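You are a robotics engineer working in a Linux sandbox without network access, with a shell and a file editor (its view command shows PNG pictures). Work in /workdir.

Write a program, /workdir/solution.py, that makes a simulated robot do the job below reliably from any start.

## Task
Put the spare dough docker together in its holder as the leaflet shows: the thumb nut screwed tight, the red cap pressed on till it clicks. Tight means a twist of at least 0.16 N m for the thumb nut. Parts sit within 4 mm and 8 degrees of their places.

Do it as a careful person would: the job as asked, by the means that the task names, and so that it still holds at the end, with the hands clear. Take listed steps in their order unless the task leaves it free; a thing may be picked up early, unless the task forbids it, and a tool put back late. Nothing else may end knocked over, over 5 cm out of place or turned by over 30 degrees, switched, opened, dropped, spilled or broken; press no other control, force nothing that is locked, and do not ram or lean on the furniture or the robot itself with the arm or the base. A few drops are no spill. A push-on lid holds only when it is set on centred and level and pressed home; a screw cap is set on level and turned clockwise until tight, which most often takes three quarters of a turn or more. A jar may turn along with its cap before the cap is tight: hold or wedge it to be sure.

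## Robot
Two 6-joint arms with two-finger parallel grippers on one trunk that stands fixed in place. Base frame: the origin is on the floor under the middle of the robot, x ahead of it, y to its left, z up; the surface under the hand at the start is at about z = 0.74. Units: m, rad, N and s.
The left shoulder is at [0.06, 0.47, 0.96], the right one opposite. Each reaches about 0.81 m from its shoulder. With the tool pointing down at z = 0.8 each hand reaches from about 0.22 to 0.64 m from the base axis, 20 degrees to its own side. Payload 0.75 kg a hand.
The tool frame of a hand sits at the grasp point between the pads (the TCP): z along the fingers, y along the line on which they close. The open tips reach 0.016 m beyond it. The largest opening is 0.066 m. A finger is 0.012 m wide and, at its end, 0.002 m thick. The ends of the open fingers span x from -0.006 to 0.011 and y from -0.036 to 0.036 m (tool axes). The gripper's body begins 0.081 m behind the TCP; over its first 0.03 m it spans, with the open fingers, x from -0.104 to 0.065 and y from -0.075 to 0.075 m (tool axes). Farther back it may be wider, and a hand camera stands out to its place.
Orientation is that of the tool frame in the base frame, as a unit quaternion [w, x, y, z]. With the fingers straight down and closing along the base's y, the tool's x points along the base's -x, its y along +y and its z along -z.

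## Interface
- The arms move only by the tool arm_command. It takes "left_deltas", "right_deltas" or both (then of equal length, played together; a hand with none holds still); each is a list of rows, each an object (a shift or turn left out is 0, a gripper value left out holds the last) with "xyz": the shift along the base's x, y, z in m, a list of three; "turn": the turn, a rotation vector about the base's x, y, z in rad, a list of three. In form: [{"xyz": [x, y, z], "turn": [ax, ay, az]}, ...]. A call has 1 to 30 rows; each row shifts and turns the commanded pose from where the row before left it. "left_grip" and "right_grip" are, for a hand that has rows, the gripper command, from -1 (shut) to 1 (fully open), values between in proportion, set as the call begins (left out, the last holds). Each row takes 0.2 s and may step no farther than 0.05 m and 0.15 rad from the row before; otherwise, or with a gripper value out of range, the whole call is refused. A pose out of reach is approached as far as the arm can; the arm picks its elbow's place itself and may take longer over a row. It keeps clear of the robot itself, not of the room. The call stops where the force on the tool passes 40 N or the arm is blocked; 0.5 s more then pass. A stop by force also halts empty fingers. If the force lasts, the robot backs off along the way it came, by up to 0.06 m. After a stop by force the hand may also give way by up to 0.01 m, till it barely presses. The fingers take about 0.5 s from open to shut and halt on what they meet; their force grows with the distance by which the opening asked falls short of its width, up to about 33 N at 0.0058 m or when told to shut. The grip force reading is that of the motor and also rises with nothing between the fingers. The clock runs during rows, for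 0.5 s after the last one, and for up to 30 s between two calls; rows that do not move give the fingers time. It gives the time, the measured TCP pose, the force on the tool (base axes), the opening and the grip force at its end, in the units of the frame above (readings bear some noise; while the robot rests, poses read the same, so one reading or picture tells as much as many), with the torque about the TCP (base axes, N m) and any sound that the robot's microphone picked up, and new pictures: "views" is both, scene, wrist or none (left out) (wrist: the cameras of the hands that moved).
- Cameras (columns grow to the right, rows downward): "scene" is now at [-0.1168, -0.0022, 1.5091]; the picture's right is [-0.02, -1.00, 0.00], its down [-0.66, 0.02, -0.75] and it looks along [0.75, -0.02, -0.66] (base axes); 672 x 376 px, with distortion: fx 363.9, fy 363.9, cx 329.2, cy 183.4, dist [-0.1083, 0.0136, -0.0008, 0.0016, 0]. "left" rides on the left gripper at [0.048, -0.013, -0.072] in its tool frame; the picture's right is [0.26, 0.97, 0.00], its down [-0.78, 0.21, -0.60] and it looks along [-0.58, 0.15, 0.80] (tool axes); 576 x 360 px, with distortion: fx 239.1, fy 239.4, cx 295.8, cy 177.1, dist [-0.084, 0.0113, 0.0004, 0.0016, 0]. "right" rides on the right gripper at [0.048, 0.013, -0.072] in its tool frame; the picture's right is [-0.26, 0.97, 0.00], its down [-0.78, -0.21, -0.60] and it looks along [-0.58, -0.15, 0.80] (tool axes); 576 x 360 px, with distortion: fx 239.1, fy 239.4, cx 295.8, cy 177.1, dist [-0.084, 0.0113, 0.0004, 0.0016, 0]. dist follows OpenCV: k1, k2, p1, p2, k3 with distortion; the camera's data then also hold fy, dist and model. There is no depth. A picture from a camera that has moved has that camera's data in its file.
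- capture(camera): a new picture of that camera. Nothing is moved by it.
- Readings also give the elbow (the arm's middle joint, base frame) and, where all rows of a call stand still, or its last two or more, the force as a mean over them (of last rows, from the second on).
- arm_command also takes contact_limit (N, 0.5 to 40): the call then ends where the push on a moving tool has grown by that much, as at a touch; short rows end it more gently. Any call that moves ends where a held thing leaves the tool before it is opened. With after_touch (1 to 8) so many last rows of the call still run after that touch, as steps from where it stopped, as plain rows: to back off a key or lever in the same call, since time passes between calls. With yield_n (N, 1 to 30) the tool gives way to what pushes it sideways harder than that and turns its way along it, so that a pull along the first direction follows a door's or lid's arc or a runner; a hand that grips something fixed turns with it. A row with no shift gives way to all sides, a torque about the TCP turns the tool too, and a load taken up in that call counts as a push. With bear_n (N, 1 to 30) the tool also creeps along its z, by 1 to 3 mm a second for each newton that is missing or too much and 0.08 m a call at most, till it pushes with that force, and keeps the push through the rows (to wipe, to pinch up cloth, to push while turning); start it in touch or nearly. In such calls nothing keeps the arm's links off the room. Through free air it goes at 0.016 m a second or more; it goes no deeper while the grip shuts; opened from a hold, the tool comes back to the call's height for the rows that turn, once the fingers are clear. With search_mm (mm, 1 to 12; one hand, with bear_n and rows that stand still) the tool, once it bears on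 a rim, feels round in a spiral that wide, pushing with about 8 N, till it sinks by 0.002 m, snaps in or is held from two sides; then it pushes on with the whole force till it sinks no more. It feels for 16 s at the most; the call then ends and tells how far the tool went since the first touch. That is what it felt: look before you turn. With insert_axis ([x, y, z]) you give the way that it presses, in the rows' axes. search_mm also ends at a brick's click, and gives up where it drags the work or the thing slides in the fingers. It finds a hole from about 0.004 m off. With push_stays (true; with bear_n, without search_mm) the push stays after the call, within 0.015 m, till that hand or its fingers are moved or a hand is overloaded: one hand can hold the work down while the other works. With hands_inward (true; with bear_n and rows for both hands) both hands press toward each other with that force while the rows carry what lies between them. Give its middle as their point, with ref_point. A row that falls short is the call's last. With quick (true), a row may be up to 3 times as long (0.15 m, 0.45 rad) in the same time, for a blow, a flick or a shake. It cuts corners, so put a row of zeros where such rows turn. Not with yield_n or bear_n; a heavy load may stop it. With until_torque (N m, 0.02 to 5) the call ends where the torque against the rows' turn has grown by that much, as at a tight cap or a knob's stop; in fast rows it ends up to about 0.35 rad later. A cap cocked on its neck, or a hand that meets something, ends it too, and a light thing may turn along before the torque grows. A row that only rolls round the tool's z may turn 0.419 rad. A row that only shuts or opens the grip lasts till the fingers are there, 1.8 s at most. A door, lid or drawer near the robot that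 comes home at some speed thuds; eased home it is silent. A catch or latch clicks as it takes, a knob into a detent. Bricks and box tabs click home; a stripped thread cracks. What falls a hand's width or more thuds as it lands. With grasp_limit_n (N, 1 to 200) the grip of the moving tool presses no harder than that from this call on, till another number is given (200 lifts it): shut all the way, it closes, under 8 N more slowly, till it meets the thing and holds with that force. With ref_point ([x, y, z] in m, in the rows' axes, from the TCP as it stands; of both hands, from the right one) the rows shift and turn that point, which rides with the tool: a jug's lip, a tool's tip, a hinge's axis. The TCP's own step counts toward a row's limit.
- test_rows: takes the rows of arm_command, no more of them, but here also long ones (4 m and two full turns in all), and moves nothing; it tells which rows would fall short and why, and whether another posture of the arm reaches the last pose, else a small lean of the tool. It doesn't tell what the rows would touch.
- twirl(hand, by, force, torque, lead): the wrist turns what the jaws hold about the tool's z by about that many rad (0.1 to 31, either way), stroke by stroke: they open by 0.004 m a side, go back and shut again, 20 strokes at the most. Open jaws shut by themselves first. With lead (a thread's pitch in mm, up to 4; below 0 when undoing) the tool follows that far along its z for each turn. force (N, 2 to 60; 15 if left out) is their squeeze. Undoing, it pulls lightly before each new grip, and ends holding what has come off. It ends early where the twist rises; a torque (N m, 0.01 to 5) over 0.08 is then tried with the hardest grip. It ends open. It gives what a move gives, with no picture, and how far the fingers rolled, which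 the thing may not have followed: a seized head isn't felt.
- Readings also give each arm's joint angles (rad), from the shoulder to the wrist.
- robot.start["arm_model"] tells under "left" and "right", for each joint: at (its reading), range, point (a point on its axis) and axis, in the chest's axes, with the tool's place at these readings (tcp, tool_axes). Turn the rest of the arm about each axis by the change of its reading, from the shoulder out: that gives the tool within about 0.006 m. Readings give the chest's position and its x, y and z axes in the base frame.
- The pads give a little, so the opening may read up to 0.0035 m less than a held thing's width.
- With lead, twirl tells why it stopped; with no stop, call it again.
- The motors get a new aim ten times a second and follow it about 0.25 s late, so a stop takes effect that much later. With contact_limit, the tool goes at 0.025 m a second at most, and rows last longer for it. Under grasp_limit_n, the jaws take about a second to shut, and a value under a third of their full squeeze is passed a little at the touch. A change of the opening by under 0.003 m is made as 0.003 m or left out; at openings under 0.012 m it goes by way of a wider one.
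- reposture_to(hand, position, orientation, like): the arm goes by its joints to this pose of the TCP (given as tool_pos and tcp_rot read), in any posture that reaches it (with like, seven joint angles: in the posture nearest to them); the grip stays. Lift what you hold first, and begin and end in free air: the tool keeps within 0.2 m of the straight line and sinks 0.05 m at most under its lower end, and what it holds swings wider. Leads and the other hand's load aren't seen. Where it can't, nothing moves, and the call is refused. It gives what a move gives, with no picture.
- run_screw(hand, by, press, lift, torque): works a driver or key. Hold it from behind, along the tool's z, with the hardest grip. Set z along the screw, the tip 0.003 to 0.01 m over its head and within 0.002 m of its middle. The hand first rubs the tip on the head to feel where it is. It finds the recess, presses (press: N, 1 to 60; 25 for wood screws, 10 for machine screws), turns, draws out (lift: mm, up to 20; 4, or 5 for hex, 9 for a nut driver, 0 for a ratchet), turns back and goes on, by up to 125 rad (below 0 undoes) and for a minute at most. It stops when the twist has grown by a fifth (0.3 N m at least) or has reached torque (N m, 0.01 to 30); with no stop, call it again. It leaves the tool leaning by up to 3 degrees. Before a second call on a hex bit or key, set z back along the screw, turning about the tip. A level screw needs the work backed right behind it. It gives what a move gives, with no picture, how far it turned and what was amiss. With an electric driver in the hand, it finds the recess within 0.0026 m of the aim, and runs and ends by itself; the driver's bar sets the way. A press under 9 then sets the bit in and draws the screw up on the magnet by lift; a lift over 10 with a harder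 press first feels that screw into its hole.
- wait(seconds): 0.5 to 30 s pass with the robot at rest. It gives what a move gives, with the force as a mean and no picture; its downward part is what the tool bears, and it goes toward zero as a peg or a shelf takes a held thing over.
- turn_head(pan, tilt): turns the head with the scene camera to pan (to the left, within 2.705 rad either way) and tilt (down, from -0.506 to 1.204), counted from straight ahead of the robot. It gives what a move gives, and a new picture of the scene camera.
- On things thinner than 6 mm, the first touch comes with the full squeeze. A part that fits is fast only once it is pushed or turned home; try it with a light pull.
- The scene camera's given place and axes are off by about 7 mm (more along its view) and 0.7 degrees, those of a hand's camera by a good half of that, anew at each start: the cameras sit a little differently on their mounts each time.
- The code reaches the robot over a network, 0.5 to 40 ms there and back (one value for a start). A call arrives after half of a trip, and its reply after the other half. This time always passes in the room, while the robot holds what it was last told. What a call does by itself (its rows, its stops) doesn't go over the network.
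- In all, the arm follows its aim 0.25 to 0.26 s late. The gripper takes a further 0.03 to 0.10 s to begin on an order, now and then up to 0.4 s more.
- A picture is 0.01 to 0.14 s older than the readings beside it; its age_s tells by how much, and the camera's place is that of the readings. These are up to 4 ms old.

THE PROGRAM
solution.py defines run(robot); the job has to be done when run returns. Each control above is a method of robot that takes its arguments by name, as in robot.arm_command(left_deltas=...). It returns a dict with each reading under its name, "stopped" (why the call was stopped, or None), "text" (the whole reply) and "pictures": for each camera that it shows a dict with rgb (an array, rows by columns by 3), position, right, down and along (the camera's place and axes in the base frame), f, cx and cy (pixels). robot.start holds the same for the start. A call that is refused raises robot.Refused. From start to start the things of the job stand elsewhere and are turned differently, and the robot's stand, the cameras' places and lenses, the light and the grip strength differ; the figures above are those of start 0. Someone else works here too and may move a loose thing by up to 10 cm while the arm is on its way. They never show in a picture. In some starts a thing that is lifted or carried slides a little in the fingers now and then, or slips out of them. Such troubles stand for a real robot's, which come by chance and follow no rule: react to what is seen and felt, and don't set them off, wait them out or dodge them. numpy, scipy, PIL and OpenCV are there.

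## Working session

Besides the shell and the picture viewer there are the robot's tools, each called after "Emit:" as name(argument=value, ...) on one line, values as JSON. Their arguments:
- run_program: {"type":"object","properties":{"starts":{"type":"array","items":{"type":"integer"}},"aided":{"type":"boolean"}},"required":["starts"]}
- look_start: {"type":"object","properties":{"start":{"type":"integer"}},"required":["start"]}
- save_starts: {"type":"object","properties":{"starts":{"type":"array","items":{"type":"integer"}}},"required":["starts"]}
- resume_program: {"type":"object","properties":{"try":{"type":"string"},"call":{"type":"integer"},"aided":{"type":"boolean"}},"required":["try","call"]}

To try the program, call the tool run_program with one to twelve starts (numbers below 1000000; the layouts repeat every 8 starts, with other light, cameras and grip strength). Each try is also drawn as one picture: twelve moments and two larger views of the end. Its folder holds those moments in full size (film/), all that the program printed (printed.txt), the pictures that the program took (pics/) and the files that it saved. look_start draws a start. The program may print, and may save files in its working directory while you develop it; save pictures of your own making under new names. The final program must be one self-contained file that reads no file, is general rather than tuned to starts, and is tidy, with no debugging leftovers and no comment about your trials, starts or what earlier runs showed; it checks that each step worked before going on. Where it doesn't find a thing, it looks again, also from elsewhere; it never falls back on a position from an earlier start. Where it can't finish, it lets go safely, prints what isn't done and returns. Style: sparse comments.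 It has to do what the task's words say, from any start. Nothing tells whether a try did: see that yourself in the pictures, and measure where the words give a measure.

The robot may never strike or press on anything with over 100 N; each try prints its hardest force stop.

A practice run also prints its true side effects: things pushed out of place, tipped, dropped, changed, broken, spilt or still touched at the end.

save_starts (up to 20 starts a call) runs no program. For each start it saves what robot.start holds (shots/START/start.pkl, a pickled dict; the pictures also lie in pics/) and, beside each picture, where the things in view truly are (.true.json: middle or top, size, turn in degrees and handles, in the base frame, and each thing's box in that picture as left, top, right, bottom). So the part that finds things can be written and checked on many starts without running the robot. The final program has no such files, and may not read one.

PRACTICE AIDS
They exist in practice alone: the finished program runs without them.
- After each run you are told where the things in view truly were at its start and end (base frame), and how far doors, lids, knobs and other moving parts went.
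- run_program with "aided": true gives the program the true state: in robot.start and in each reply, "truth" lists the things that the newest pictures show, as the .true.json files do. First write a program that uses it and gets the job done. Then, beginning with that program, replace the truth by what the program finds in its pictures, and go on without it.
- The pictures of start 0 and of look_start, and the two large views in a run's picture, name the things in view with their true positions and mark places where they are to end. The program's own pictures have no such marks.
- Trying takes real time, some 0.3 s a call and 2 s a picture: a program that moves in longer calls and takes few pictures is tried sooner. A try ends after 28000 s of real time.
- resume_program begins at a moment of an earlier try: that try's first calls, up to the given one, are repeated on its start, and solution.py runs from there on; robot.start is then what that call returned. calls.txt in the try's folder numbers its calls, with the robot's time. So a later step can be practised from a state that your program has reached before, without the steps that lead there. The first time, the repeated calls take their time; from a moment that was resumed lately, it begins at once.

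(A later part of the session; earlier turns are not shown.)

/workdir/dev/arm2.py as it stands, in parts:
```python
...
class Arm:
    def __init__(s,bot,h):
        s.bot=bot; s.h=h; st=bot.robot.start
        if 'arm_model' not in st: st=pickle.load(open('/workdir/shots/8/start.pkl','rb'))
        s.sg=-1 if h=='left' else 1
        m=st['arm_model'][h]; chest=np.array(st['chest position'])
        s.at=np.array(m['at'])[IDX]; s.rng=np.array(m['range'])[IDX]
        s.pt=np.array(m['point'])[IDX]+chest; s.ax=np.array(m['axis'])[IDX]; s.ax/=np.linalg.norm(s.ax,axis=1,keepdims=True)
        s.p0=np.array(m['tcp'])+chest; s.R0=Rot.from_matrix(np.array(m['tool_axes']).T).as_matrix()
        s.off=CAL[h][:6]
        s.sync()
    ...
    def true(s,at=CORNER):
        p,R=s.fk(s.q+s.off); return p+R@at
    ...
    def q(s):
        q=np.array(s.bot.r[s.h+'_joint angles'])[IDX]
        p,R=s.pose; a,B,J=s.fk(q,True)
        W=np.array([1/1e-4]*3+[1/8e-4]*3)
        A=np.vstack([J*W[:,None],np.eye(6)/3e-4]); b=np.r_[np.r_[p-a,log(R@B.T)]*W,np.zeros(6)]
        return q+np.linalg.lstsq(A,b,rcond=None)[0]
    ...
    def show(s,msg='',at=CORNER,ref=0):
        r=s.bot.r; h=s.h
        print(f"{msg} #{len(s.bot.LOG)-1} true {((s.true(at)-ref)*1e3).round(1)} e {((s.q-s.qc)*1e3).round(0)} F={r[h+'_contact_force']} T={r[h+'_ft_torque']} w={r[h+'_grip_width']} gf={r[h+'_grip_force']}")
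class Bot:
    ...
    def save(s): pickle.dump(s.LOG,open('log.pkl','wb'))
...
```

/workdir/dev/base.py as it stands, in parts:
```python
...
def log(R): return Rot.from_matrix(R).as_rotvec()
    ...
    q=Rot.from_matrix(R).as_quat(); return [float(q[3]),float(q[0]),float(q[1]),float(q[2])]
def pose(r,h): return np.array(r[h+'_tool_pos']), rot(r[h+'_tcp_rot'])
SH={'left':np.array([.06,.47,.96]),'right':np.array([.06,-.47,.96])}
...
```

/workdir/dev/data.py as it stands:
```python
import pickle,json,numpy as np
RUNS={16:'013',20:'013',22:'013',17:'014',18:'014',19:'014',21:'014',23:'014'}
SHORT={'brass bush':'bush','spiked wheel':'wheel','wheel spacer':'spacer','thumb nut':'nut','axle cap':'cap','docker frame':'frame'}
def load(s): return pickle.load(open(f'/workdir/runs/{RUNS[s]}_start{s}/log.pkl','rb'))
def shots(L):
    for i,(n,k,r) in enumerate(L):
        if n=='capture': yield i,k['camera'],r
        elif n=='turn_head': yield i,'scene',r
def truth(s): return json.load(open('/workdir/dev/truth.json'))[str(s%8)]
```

View /tmp/m.png

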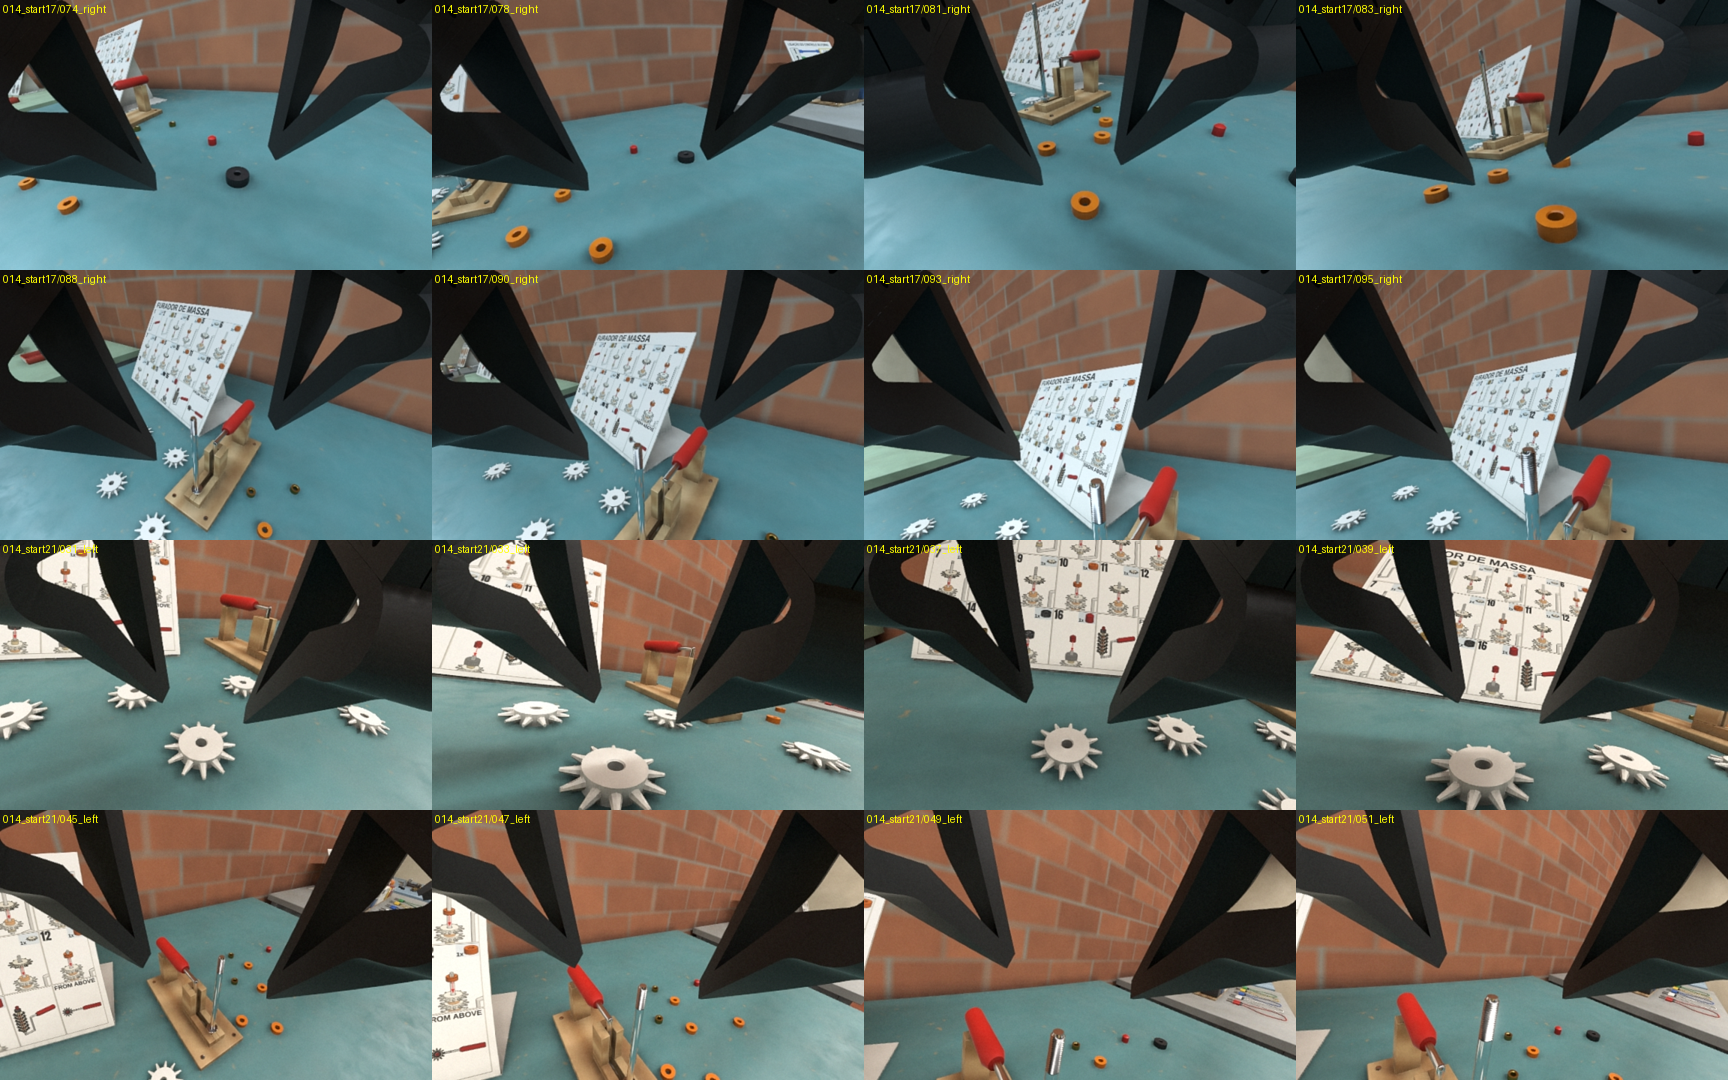

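```bash
cd /workdir; python3 - <<'E'
import sys; sys.path.insert(0,'dev')
from data import *
from collections import defaultdict
F=defaultdict(list)
for s in RUNS:
    L=load(s)
    for i,h,r in shots(L):
        im=r['pictures'][h]['rgb'].astype(float)+6
        m=(im[...,1]>1.12*im[...,0])&(im[...,2]>1.1*im[...,0])&(im[...,1]>50)
        if m.sum()<3000: continue
        tb=np.median(im[m],0); F['table'].append(np.r_[np.log(tb[0]/tb[1]),np.log(tb[2]/tb[1]),tb[1]])
        for t in r['truth']:
            if t['name'] not in SHORT or 'frame' in t['name'] or 'box' not in t: continue
            l,tp,rr,b=t['box']
            if min(l,tp)<2 or rr>im.shape[1]-3 or b>im.shape[0]-3: continue
            f=.2 if 'wheel'!=SHORT[t['name']] else .3
            dx,dy=int((rr-l)*f),int((b-tp)*f); p=im[tp+dy:b-dy+1,l+dx:rr-dx+1].reshape(-1,3)
            c=np.log(np.median(p,0)/tb); F[SHORT[t['name']]+('S' if h=='scene' else '')].append([c[0]-c[1],c[2]-c[1],c[1]])
np.set_printoptions(precision=2,suppress=True,linewidth=200)
for k in sorted(F): print(k,len(F[k]),*np.percentile(F[k],[1,10,50,90,99],axis=0).T)
E
```

```text
table 261 [-0.44 -0.41 -0.34 -0.28 -0.26] [-0.04 -0.03  0.03  0.08  0.14] [118.6 130.  142.  161.  180.8]
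```

```bash
cd /workdir; python3 - <<'E'
import sys; sys.path.insert(0,'dev')
from data import *
import glob
from PIL import Image
from collections import defaultdict
F=defaultdict(list)
for f in sorted(glob.glob('shots/*/pics/*.true.json')):
    h=f.split('_')[-1].split('.')[0]
    im=np.array(Image.open(f.replace('.true.json','.png')).convert('RGB')).astype(float)+6
    T=json.load(open(f)); T=T if isinstance(T,list) else T['things']
    m=(im[...,1]>1.12*im[...,0])&(im[...,2]>1.1*im[...,0])&(im[...,1]>50)
    if m.sum()<3000: continue
    tb=np.median(im[m],0); F['table'].append(np.r_[np.log(tb[0]/tb[1]),np.log(tb[2]/tb[1]),tb[1]])
    for t in T:
        if t['name'] not in SHORT or 'frame' in t['name'] or 'box' not in t: continue
        l,tp,rr,b=t['box']
        if min(l,tp)<2 or rr>im.shape[1]-3 or b>im.shape[0]-3: continue
        f=.2 if 'wheel'!=SHORT[t['name']] else .3
        dx,dy=int((rr-l)*f),int((b-tp)*f); p=im[tp+dy:b-dy+1,l+dx:rr-dx+1].reshape(-1,3)
        c=np.log(np.median(p,0)/tb); F[SHORT[t['name']]+('S' if h=='scene' else '')].append([c[0]-c[1],c[2]-c[1],c[1]])
np.set_printoptions(precision=2,suppress=True,linewidth=200)
for k in sorted(F): print(k,len(F[k]),*np.percentile(F[k],[2,15,50,85,98],axis=0).T)
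E
```

```text
bush 32 [0.27 0.31 0.42 0.49 0.52] [-0.48 -0.44 -0.36 -0.26 -0.24] [-0.83 -0.77 -0.7  -0.64 -0.53]
bushS 13 [0.2  0.24 0.34 0.4  0.43] [-0.39 -0.37 -0.28 -0.23 -0.21] [-0.88 -0.8  -0.71 -0.64 -0.61]
cap 18 [0.79 0.92 1.03 1.18 1.28] [-0.09 -0.07 -0.05 -0.03 -0.02] [-1.12 -1.01 -0.73 -0.67 -0.64]
capS 11 [0.75 0.79 0.89 0.96 1.06] [-0.06 -0.05 -0.04 -0.01 -0.  ] [-0.76 -0.72 -0.65 -0.56 -0.56]
nut 17 [0.25 0.29 0.32 0.35 0.35] [-0.01 -0.    0.01  0.02  0.02] [-1.24 -1.09 -1.03 -0.81 -0.69]
nutS 16 [0.23 0.27 0.29 0.3  0.31] [-0.04 -0.02  0.01  0.02  0.03] [-1.11 -1.06 -1.04 -0.92 -0.89]
spacer 119 [0.69 0.78 0.83 0.86 0.89] [-0.94 -0.91 -0.85 -0.79 -0.55] [-0.63 -0.33 -0.21 -0.13 -0.05]
spacerS 79 [0.64 0.71 0.78 0.83 0.89] [-0.75 -0.69 -0.59 -0.53 -0.5 ] [-0.4  -0.33 -0.26 -0.18 -0.13]
table 48 [-0.4  -0.38 -0.34 -0.29 -0.23] [-0.03  0.    0.04  0.08  0.11] [121.94 136.05 148.5  160.95 169.36]
wheel 137 [0.26 0.32 0.34 0.35 0.36] [-0.09 -0.06 -0.05 -0.03  0.02] [0.2  0.42 0.47 0.51 0.54]
wheelS 94 [0.3  0.33 0.35 0.36 0.37] [-0.09 -0.06 -0.05 -0.03 -0.01] [0.32 0.44 0.48 0.53 0.56]
```

```bash
mkdir -p /workdir/src; cd /workdir; cat > src/00_head.py <<'E'
"""Assembles the dough docker: bush, wheels and spacers, bush, thumb nut, cap."""
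from collections import namedtuple

import cv2
import numpy as np
from scipy.ndimage import map_coordinates
from scipy.optimize import least_squares
from scipy.spatial.transform import Rotation

deg = np.radians
norm = np.linalg.norm
UP = np.array([0., 0., 1.])
TABLE = 0.74

Shape = namedtuple('Shape', 'radius height wall bore extent')
SHAPES = {
    'bush': Shape(.008, .009, .009, .0045, .008),
    'wheel': Shape(.018, .010, .010, .0045, .028),
    'spacer': Shape(.011, .009, .009, .0045, .011),
    'nut': Shape(.015, .012, .012, .004, .015),
    'cap': Shape(.008, .016, .013, 0., .008),
}
ORDER = ['bush'] + ['wheel', 'spacer'] * 5 + ['wheel', 'bush', 'nut', 'cap']


class Trouble(Exception):
    pass


def unit(v):
    return np.asarray(v, float) / max(norm(v), 1e-12)


def turn(v):
    return cv2.Rodrigues(np.asarray(v, float))[0]


def rotvec(R):
    return Rotation.from_matrix(R).as_rotvec()


def heading(angle):
    return np.array([np.cos(angle), np.sin(angle), 0.])


def bearing(v):
    return np.arctan2(v[1], v[0])


def wrap(angle, period=2 * np.pi):
    return (angle + period / 2) % period - period / 2


def attitude(azimuth, tilt):
    """Tool axes with the fingers leaning by tilt from straight down toward azimuth."""
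    return turn(azimuth * UP) @ turn([0, -tilt, 0]) @ np.diag([-1., 1., -1.])


E
cat > src/10_chain.py <<'E'
class Chain:
    """Kinematics of one arm, with the calibration of its joints and its camera."""
    JOINTS = [0, 1, 3, 4, 5, 6]

    def __init__(self, start, side):
        model = {k: np.array(v) for k, v in start['arm_model'][side].items()
                 if k in ('at', 'range', 'point', 'axis', 'tcp', 'tool_axes')}
        chest = np.array(start['chest position'])
        self.side = side
        self.at, self.limits = model['at'][self.JOINTS], model['range'][self.JOINTS]
        self.points = model['point'][self.JOINTS] + chest
        self.axes = np.array([unit(a) for a in model['axis'][self.JOINTS]])
        self.tcp = model['tcp'] + chest
        self.tool = Rotation.from_matrix(model['tool_axes'].T).as_matrix()
        self.shoulder = np.r_[self.points[0, :2], self.points[1, 2]]
        self.errors = np.zeros(12)  # joint zeros, camera turn, camera shift

    def forward(self, q):
        """Tool place, tool axes and Jacobian."""
        R, t, axes, points = np.eye(3), np.zeros(3), [], []
        for axis, point, angle in zip(self.axes, self.points, q - self.at):
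            axes.append(R @ axis)
            points.append(R @ point + t)
            R = R @ turn(axis * angle)
            t = points[-1] - R @ point
        p, axes = R @ self.tcp + t, np.array(axes)
        return p, R @ self.tool, np.vstack([np.cross(axes, p - np.array(points)).T, axes.T])

    def true(self, q):
        return self.forward(q + self.errors[:6])

    def inverse(self, p, R, q):
        """Joint readings that truly put the tool at this pose, or None."""
        scale = np.array([1, 1, 1, .2, .2, .2])
        for _ in range(60):
            place, axes, J = self.true(q)
            miss, J = np.r_[p - place, rotvec(R @ axes.T)] * scale, J * scale[:, None]
            if norm(miss) < 3e-5:
                break
            step = J.T @ np.linalg.solve(J @ J.T + 1e-5 * np.eye(6), miss)
            q = np.clip(q + step / max(1, abs(step).max() / .3), *self.limits.T)
        return q if norm(miss) < 1e-3 else None

    def read_pose(self, reply):
        w, x, y, z = reply[self.side + '_tcp_rot']
        return np.array(reply[self.side + '_tool_pos']), Rotation.from_quat([x, y, z, w]).as_matrix()

    def read_joints(self, reply):
        """The joint readings, refined by the finer pose reading."""
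        q = np.array(reply[self.side + '_joint angles'])[self.JOINTS]
        (p, R), (place, axes, J) = self.read_pose(reply), self.forward(q)
        weight = np.repeat([3, .4], 3)
        miss = np.r_[p - place, rotvec(R @ axes.T)] * weight
        return q + np.linalg.lstsq(np.vstack([J * weight[:, None], np.eye(6)]), np.r_[miss, np.zeros(6)], rcond=None)[0]


E
cat > src/20_view.py <<'E'
class View:
    """A picture and where its camera stood."""

    def __init__(self, picture, chain=None, reply=None):
        self.rgb = picture['rgb']
        self.focal = np.array([picture['f'], picture.get('fy', picture['f'])])
        self.centre = np.array([picture['cx'], picture['cy']])
        self.dist = np.array(picture.get('dist', np.zeros(5)), float)
        self.place = np.array(picture['position'], float)
        self.axes = Rotation.from_matrix([picture['right'], picture['down'], picture['along']]).as_matrix().T
        self.chain = chain
        if chain:
            p, R = chain.read_pose(reply)
            self.q, self.mount = chain.read_joints(reply), (R.T @ (self.place - p), R.T @ self.axes)
            self.opening = reply[chain.side + '_grip_width']
            self.relocate()

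    def relocate(self):
        if self.chain:
            errors = self.chain.errors
            self.tcp, self.tool, _ = self.chain.true(self.q)
            self.place = self.tcp + self.tool @ (self.mount[0] + errors[9:])
            self.axes = self.tool @ turn(errors[6:9]) @ self.mount[1]

    def project(self, points):
        local = (np.asarray(points) - self.place) @ self.axes
        x, y = np.moveaxis(np.clip(local[..., :2] / np.maximum(local[..., 2:], 1e-3), -1.7, 1.7), -1, 0)
        k1, k2, p1, p2, k3 = self.dist
        r = x * x + y * y
        gain = 1 + r * (k1 + r * (k2 + r * k3))
        return self.centre + self.focal * np.stack([x * gain + 2 * p1 * x * y + p2 * (r + 2 * x * x),
                                                    y * gain + 2 * p2 * x * y + p1 * (r + 2 * y * y)], -1)

    def rays(self, pixels):
        flat = (np.reshape(pixels, (-1, 1, 2)) - self.centre) / self.focal
        flat = cv2.undistortPointsIter(flat, np.eye(3), self.dist, None, None, (3, 30, 1e-8))[:, 0]
        rays = np.c_[flat, np.ones(len(flat))] @ self.axes.T
        return rays / norm(rays, axis=1, keepdims=True)

    def on_level(self, pixels, z):
        rays = self.rays(pixels)
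        return self.place + rays * (z - self.place[2]) / np.minimum(rays[:, 2:], -1e-3)

    def shows(self, pixels, margin=2):
        return ((pixels >= margin) & (pixels < np.array(self.rgb.shape[1::-1]) - margin)).all(-1)

    def sample(self, image, pixels):
        where = [pixels[..., 1], pixels[..., 0]]
        planes = np.moveaxis(np.atleast_3d(image), 2, 0)
        return np.stack([map_coordinates(p, where, np.float32, order=1, mode='nearest') for p in planes], -1)

    def colours(self):
        """Redness, blueness and lightness of each pixel, as logarithms relative to the table's."""
        image = np.log(cv2.GaussianBlur(self.rgb.astype(np.float32), (0, 0), .7) + 6)
        tones = np.dstack([image[..., 0] - image[..., 1], image[..., 2] - image[..., 1], image[..., 1]])
        some, table = tones[::3, ::3].reshape(-1, 3), np.array([-.34, .03, 4.95])
        for reach in (.2, .12):
            near = (norm(some[:, :2] - table[:2], axis=1) < reach) & (some[:, 2] > 4.1)
            if near.sum() > 100:
                table = np.median(some[near], 0)
        return np.moveaxis(tones - table.astype(np.float32), 2, 0)

    def masks(self):
        red, blue, light = self.colours()
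        grey = (red > .18) & (red < .5) & (abs(blue + .03) < .15)
        return {
            'wheel': grey & (light > -.35),
            'nut': grey & (light < -.5),
            'spacer': (red - blue > 1.12) & (blue < -.3),
            'cap': (red > .66) & (blue > -.2),
            'bush': (blue < -.15) & (light < -.35) & (red > .1) & (red - blue < 1.12),
            'wood': (red > .35) & (red < .75) & (blue < -.2) & (red - blue < 1.2) & (light > -.45),
            'table': np.hypot(red, blue) < .17,
        }


def outline(kind, centre, axis, eye):
    """Points and tangents along the edges of a part that can be seen from eye."""
    shape = SHAPES[kind]
    sight = eye - centre
    axis = axis if kind == 'cap' or sight @ axis > -.002 else -axis
    front = unit(sight - axis * (sight @ axis))
    side = np.cross(axis, front)
    limb = np.arccos(min(shape.radius / max(sight @ front, 1e-6), .9))
    foot, top = -shape.height / 2, shape.wall - shape.height / 2
    arcs = [(shape.radius, foot, np.linspace(-limb, limb, 22)[1:-1])]
    if shape.bore:
        arcs += [(shape.radius, top, deg(np.arange(5, 360, 10))), (shape.bore, top, deg(np.arange(9, 360, 18)))]
    else:
        arcs += [(shape.radius, top, np.linspace(-limb, limb, 14)[1:-1])]
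    points, tangents = [], []
    for radius, level, angles in arcs:
        cos, sin = np.cos(angles)[:, None], np.sin(angles)[:, None]
        points.append(centre + axis * level + radius * (cos * front + sin * side))
        tangents.append(cos * side - sin * front)
    if kind != 'wheel':
        levels = np.linspace(foot, top, 8 if shape.bore else 14)[1:-1, None]
        for angle in (limb, -limb):
            points.append(centre + axis * levels + shape.radius * (np.cos(angle) * front + np.sin(angle) * side))
            tangents.append(np.tile(axis, (len(levels), 1)))
    return np.vstack(points), np.vstack(tangents)


def edge_profiles(view, points, tangents, reach):
    """Edge strength across each model point, for offsets of up to reach pixels."""
    pixels = view.project(points)
    along = view.project(points + 1e-4 * tangents) - pixels
    normals = along[:, ::-1] * [1, -1] / np.maximum(norm(along, axis=1, keepdims=True), 1e-9)
    offsets = np.arange(-reach - .75, reach + .76, .25)
    spots = pixels[:, None] + offsets[:, None] * normals[:, None]
    tones = sum(view.sample(view.rgb, spots + k * normals[:, None, ::-1] * [1, -1]) for k in (-.6, .6)) / 2
    strength = norm(tones[:, 6:] - tones[:, :-6], axis=2) * view.shows(pixels)[:, None]
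    return pixels, normals, offsets[3:-3], strength, tones.mean((1, 2))


def fit_edges(views, model, start, spread, reaches=(3, 2, 1.2, .8, .8)):
    """Pulls model(x, view) onto the pictures' edges. Gives x and the share of its points that lie on one."""
    start, spread = np.array(start, float), np.array(spread, float)
    x = start.copy()
    for reach in reaches:
        rows, misses, hits = [np.eye(len(x))], [(start - x) / spread], []
        for view in views:
            pixels, normals, offsets, strength, level = edge_profiles(view, *model(x, view), 2 * reach)
            left, mid, right = strength[:, :-2], strength[:, 1:-1], strength[:, 2:]
            merit = mid * (mid >= left) * (mid > right) * np.exp(-.5 * (offsets[1:-1] / reach) ** 2)
            best = np.arange(len(merit)), merit.argmax(1)
            bend = np.maximum(2 * mid[best] - left[best] - right[best], 1e-6)
            miss = offsets[1:-1][best[1]] + np.clip((right[best] - left[best]) / bend, -1, 1) / 8
            contrast = mid[best] * (merit[best] > 0) / (level + 25)
            weight = np.clip(contrast / .25, 0, 1) / (1 + (miss / (.6 * reach)) ** 2) ** .5 / .8
            slopes = [((view.project(model(x + d, view)[0]) - pixels) * normals).sum(1) * 100
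                      for d in np.diag(spread) / 100]
            rows.append(np.array(slopes).T * weight[:, None])
            misses.append(miss * weight)
            hits.append((contrast > .1) & (abs(miss) < .8))
        x = x + spread * np.linalg.lstsq(np.vstack(rows), np.concatenate(misses), rcond=None)[0]
    return x, np.concatenate(hits).mean()


def fit_lying(views, kind, guess, level=TABLE, slack=(.01, .01, 1e-5)):
    """Centre of a part that lies flat near guess, and how well it fits."""
    start = np.r_[guess[:2], level + SHAPES[kind].height / 2]
    return fit_edges(views, lambda x, view: outline(kind, x, UP, view.place), start, slack)


Blob = namedtuple('Blob', 'kind pixel place')


def find_blobs(view):
    """Patches of a part's colour and size with table around them."""
    masks, found = view.masks(), []
    for kind, shape in SHAPES.items():
        mask = cv2.morphologyEx(masks[kind].astype(np.uint8), cv2.MORPH_CLOSE, np.ones((3, 3), np.uint8))
        _, labels, stats, _ = cv2.connectedComponentsWithStats(mask)
        for label, (x, y, w, h, area) in enumerate(stats):
            if label == 0 or not 8 <= area < 20000 or not view.shows(np.array([[x, y], [x + w, y + h]]), 3).all():
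                continue
            hull = cv2.convexHull(cv2.findNonZero((labels[y:y + h, x:x + w] == label).astype(np.uint8)) + [x, y])
            moments = cv2.moments(hull)
            if moments['m00'] < 3:
                continue
            pixel = np.array([moments['m10'], moments['m01']]) / moments['m00']
            place = view.on_level(pixel, TABLE + shape.height / 2)[0]
            if not (.15 < place[0] < 1 and abs(place[1]) < .75 and unit(view.place - place)[2] > .25):
                continue
            ring = np.array([heading(a) for a in deg(np.arange(0, 360, 15))])
            body = np.vstack([ring * shape.radius + UP * z * shape.height for z in (-.5, .4)] + [ring * shape.extent * .9])
            model = cv2.convexHull(view.project(place + body).astype(np.float32))
            size = (moments['m00'] + cv2.arcLength(hull, True) / 2) / cv2.contourArea(model)
            length = cv2.minEnclosingCircle(hull)[1] / cv2.minEnclosingCircle(model)[1]
            around = pixel + (model[:, 0] - pixel) * (1.3 + 3 / cv2.minEnclosingCircle(model)[1])
            if .4 < size < 1.7 and length < 1.4 and view.sample(masks['table'], around).mean() > .45:
                found.append(Blob(kind, pixel, place))
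    return found


E
cat > dev/lib.py <<'E'
import glob,sys,time
sys.path.insert(0,'/workdir/dev')
exec(''.join(open(f).read() for f in sorted(glob.glob('/workdir/src/*.py'))))
import data
from PIL import Image
np.set_printoptions(precision=2,suppress=True,linewidth=190)
def views_of(L):
    ch={h:Chain(L[0][2],h) for h in ('left','right')}
    V=[]
    for i,h,r in data.shots(L):
        v=View(r['pictures'][h],ch.get(h),r); v.i=i; v.h=h; V.append(v)
    return ch,V
def tile(v,ctr,pts=(),w=90,hh=70,s=4,gam=.7,text=''):
    u=v.project(ctr); x0,y0=int(u[0])-w//2,int(u[1])-hh//2
    im=np.array(Image.fromarray((255*(v.rgb/255.)**gam).astype('uint8')).crop((x0,y0,x0+w,y0+hh)).resize((w*s,hh*s),Image.BICUBIC))
    if len(pts):
        for P in (v.project(pts)-[x0,y0]+.5)*s-.5: cv2.circle(im,(int(round(P[0])),int(round(P[1]))),1,(255,0,255),-1)
    im=np.ascontiguousarray(im[::-1,::-1]) if v.chain else im
    cv2.putText(im,text,(2,12),0,.45,(255,255,0),1)
    return im
def sheet(T,c=5,f='/tmp/m.png'):
    T=list(T)+[np.zeros_like(T[0])]*(-len(T)%c)
    Image.fromarray(np.vstack([np.hstack(T[i:i+c]) for i in range(0,len(T),c)])).save(f)
E
cat > /tmp/t.py <<'E'
import sys; sys.path.insert(0,'/workdir/dev')
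from lib import *
for s in data.RUNS:
    ch,V=views_of(data.load(s)); T=data.truth(s)
    t0=time.time(); B=find_blobs(V[0]); 
    E=[]; used=set(); fp=[]
    for b in B:
        d=[(norm(np.array(t['c'])-b.place),j) for j,t in enumerate(T) if t['kind']==b.kind]; d,j=min(d)
        if d<.04: E.append(b.place-T[j]['c']); used.add(j)
        else: fp.append((b.kind,b.place[:2].round(2)))
    print(s,'found',len(used),'miss',[(t['kind'],t['c']) for j,t in enumerate(T) if j not in used and t['kind']!='frame'],'fp',fp,'err',np.mean(E,0)*1e3,np.std(E,0)*1e3,round(time.time()-t0,2),[len(find_blobs(v)) for v in V[1:]])
E
python3 /tmp/t.py
```

```text
16 found 15 miss [] fp [('bush', array([ 0.54, -0.13])), ('wheel', array([ 0.55, -0.3 ])), ('wheel', array([ 0.53, -0.2 ])), ('nut', array([ 0.57, -0.63]))] err [-3.09  2.7   0.23] [1.81 2.23 0.25] 0.03 [7, 19, 4, 18, 8, 13, 7, 5, 6, 4, 0, 1, 2, 1, 11, 16, 11, 16, 8, 9, 16, 12, 10, 3, 1, 3, 0, 0, 0]
20 found 15 miss [] fp [('wheel', array([ 0.69, -0.23])), ('wheel', array([ 0.52, -0.19])), ('wheel', array([ 0.47, -0.27])), ('wheel', array([ 0.4 , -0.19])), ('nut', array([ 0.57, -0.62]))] err [1.38 8.71 0.23] [0.75 0.86 0.25] 0.02 [9, 16, 8, 20, 17, 17, 11, 3, 7, 2, 1, 0, 5, 3, 5, 10, 16, 12, 20, 10, 10, 17, 15, 15, 9, 4, 1, 2]
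22 found 15 miss [] fp [('wheel', array([ 0.62, -0.17])), ('wheel', array([ 0.47, -0.13])), ('wheel', array([ 0.45, -0.26])), ('wheel', array([ 0.4 , -0.11])), ('wheel', array([ 0.35, -0.16]))] err [-22.79  12.46   0.23] [3.63 4.28 0.25] 0.03 [4, 11, 3, 16, 11, 10, 9, 1, 3, 3, 0, 4, 2, 4, 15, 16, 5, 13, 8, 5, 12, 12, 15, 5, 8, 1, 1, 1]
17 found 15 miss [] fp [('wheel', array([ 0.5, -0.1])), ('wheel', array([ 0.39, -0.14])), ('wheel', array([ 0.38, -0.03]))] err [5.53 9.87 0.23] [3.56 2.54 0.25] 0.02 [12, 14, 8, 14, 14, 12, 14, 11, 6, 7, 4, 2, 1, 9, 8, 3, 2, 11, 13, 7, 12, 7, 8, 13, 10, 6, 10, 9, 4, 3, 0, 1]
18 found 15 miss [] fp [('bush', array([ 0.53, -0.2 ])), ('wheel', array([0.96, 0.68])), ('wheel', array([ 0.65, -0.32])), ('wheel', array([ 0.53, -0.31])), ('wheel', array([ 0.52, -0.05]))] err [ 0.6  -2.79  0.23] [3.15 3.33 0.25] 0.02 [12, 18, 6, 13, 13, 16, 13, 12, 12, 10, 4, 3, 2, 14, 9, 4, 7, 10, 11, 6, 12, 5, 6, 7, 12, 14, 7, 6, 2, 2, 6, 5, 2, 3]
19 found 15 miss [] fp [('wheel', array([ 0.6 , -0.19])), ('wheel', array([ 0.51, -0.11])), ('wheel', array([ 0.5 , -0.05])), ('wheel', array([ 0.41, -0.18])), ('nut', array([0.58, 0.63]))] err [11.21  6.72  0.23] [1.87 1.55 0.25] 0.02 [5, 10, 4, 15, 13, 14, 7, 2, 4, 3, 0, 2, 0, 15, 7, 1, 4, 13, 15, 6, 17, 9, 8, 12, 11, 16, 4, 4, 1, 1, 5, 2, 1, 2]
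21 found 15 miss [] fp [('bush', array([ 0.53, -0.12])), ('bush', array([ 0.52, -0.32])), ('bush', array([ 0.52, -0.05])), ('wheel', array([ 0.68, -0.37])), ('wheel', array([ 0.65, -0.25]))] err [15.67 13.58  0.23] [2.42 1.05 0.25] 0.03 [6, 11, 6, 15, 6, 11, 7, 4, 5, 4, 2, 2, 1, 10, 12, 7, 5, 12, 14, 12, 15, 6, 6, 14, 11, 13, 8, 6, 2, 1, 13, 4, 0, 0]
23 found 15 miss [] fp [('wheel', array([ 0.54, -0.11])), ('wheel', array([ 0.45, -0.05])), ('wheel', array([ 0.42, -0.09])), ('wheel', array([ 0.42, -0.17]))] err [ 1.93 -6.62  0.23] [0.79 1.9  0.25] 0.03 [12, 13, 7, 8, 14, 15, 15, 10, 6, 7, 3, 1, 0, 9, 8, 2, 1, 12, 16, 8, 19, 9, 4, 13, 9, 11, 8, 10, 8, 4, 3, 3, 1, 1]
```

```bash
cd /workdir && ls -la . src dev runs
```

```text
.:
total 52
drwxr-xr-x  8 agent agent  4096 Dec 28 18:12 .
drwxr-xr-x 22 root  root   4096 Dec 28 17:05 ..
drwxr-xr-x  2 agent agent  4096 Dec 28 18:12 dev
drwxr-xr-x  2 agent agent  4096 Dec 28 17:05 pics
drwxr-xr-x 26 agent agent  4096 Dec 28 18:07 runs
drwxr-xr-x 18 agent agent  4096 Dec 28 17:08 shots
-rw-r--r--  1 agent agent 13000 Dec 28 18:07 solution.py
drwxr-xr-x  2 agent agent  4096 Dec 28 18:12 src
drwxr-xr-x  3 agent agent  4096 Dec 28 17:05 start0

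dev:
total 112
drwxr-xr-x 2 agent agent 4096 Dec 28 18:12 .
drwxr-xr-x 8 agent agent 4096 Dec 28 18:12 ..
-rw-r--r-- 1 agent agent  774 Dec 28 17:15 a1.py
-rw-r--r-- 1 agent agent 3369 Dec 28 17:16 arm0.py
-rw-r--r-- 1 agent agent 5238 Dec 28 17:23 arm1.py
-rw-r--r-- 1 agent agent 6193 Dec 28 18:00 arm2.py
-rw-r--r-- 1 agent agent 1490 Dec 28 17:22 ax1.py
-rw-r--r-- 1 agent agent 1410 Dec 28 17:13 base.py
-rw-r--r-- 1 agent agent 3263 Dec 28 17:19 cal1.py
-rw-r--r-- 1 agent agent 2005 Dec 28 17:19 cal2.py
-rw-r--r-- 1 agent agent  548 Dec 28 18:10 data.py
-rw-r--r-- 1 agent agent 1264 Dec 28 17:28 dcam.py
-rw-r--r-- 1 agent agent 1509 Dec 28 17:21 fing.py
-rw-r--r-- 1 agent agent  800 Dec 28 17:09 geo.py
-rw-r--r-- 1 agent agent 1404 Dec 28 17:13 kin.py
-rw-r--r-- 1 agent agent 1107 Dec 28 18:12 lib.py
-rw-r--r-- 1 agent agent  891 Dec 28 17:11 mont.py
-rw-r--r-- 1 agent agent 7924 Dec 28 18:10 truth.json
-rw-r--r-- 1 agent agent 3426 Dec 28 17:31 w1.py
-rw-r--r-- 1 agent agent 2801 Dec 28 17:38 w1lib.py
-rw-r--r-- 1 agent agent  833 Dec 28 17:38 w2.py
-rw-r--r-- 1 agent agent  876 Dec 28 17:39 w3.py
-rw-r--r-- 1 agent agent 1607 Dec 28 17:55 w4.py
-rw-r--r-- 1 agent agent  692 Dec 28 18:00 w5.py
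-rw-r--r-- 1 agent agent 1796 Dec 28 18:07 w6.py

runs:
total 104
drwxr-xr-x 26 agent agent 4096 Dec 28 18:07 .
drwxr-xr-x  8 agent agent 4096 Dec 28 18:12 ..
drwxr-xr-x  3 agent agent 4096 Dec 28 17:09 002_start2
drwxr-xr-x  4 agent agent 4096 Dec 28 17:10 003_start0
drwxr-xr-x  4 agent agent 4096 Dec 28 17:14 004_start0
drwxr-xr-x  4 agent agent 4096 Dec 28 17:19 005_start8
drwxr-xr-x  4 agent agent 4096 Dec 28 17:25 006_start8
drwxr-xr-x  4 agent agent 4096 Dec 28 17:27 007_start8
drwxr-xr-x  4 agent agent 4096 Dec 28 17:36 008_start8
drwxr-xr-x  4 agent agent 4096 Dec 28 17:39 009_start8
drwxr-xr-x  4 agent agent 4096 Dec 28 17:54 010_start8
drwxr-xr-x  4 agent agent 4096 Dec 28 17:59 011_start8
drwxr-xr-x  4 agent agent 4096 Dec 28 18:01 012_start8
drwxr-xr-x  4 agent agent 4096 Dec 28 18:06 013_start16
drwxr-xr-x  4 agent agent 4096 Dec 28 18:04 013_start17
drwxr-xr-x  4 agent agent 4096 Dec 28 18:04 013_start18
drwxr-xr-x  4 agent agent 4096 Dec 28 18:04 013_start19
drwxr-xr-x  4 agent agent 4096 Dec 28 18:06 013_start20
drwxr-xr-x  4 agent agent 4096 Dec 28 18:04 013_start21
drwxr-xr-x  4 agent agent 4096 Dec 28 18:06 013_start22
drwxr-xr-x  4 agent agent 4096 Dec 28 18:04 013_start23
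drwxr-xr-x  4 agent agent 4096 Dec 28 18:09 014_start17
drwxr-xr-x  4 agent agent 4096 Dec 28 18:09 014_start18
drwxr-xr-x  4 agent agent 4096 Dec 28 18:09 014_start19
drwxr-xr-x  4 agent agent 4096 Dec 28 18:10 014_start21
drwxr-xr-x  4 agent agent 4096 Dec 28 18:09 014_start23

src:
total 28
drwxr-xr-x 2 agent agent 4096 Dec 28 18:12 .
drwxr-xr-x 8 agent agent 4096 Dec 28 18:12 ..
-rw-r--r-- 1 agent agent 1412 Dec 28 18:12 00_head.py
-rw-r--r-- 1 agent agent 2692 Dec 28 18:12 10_chain.py
-rw-r--r-- 1 agent agent 9498 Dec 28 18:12 20_view.py
```

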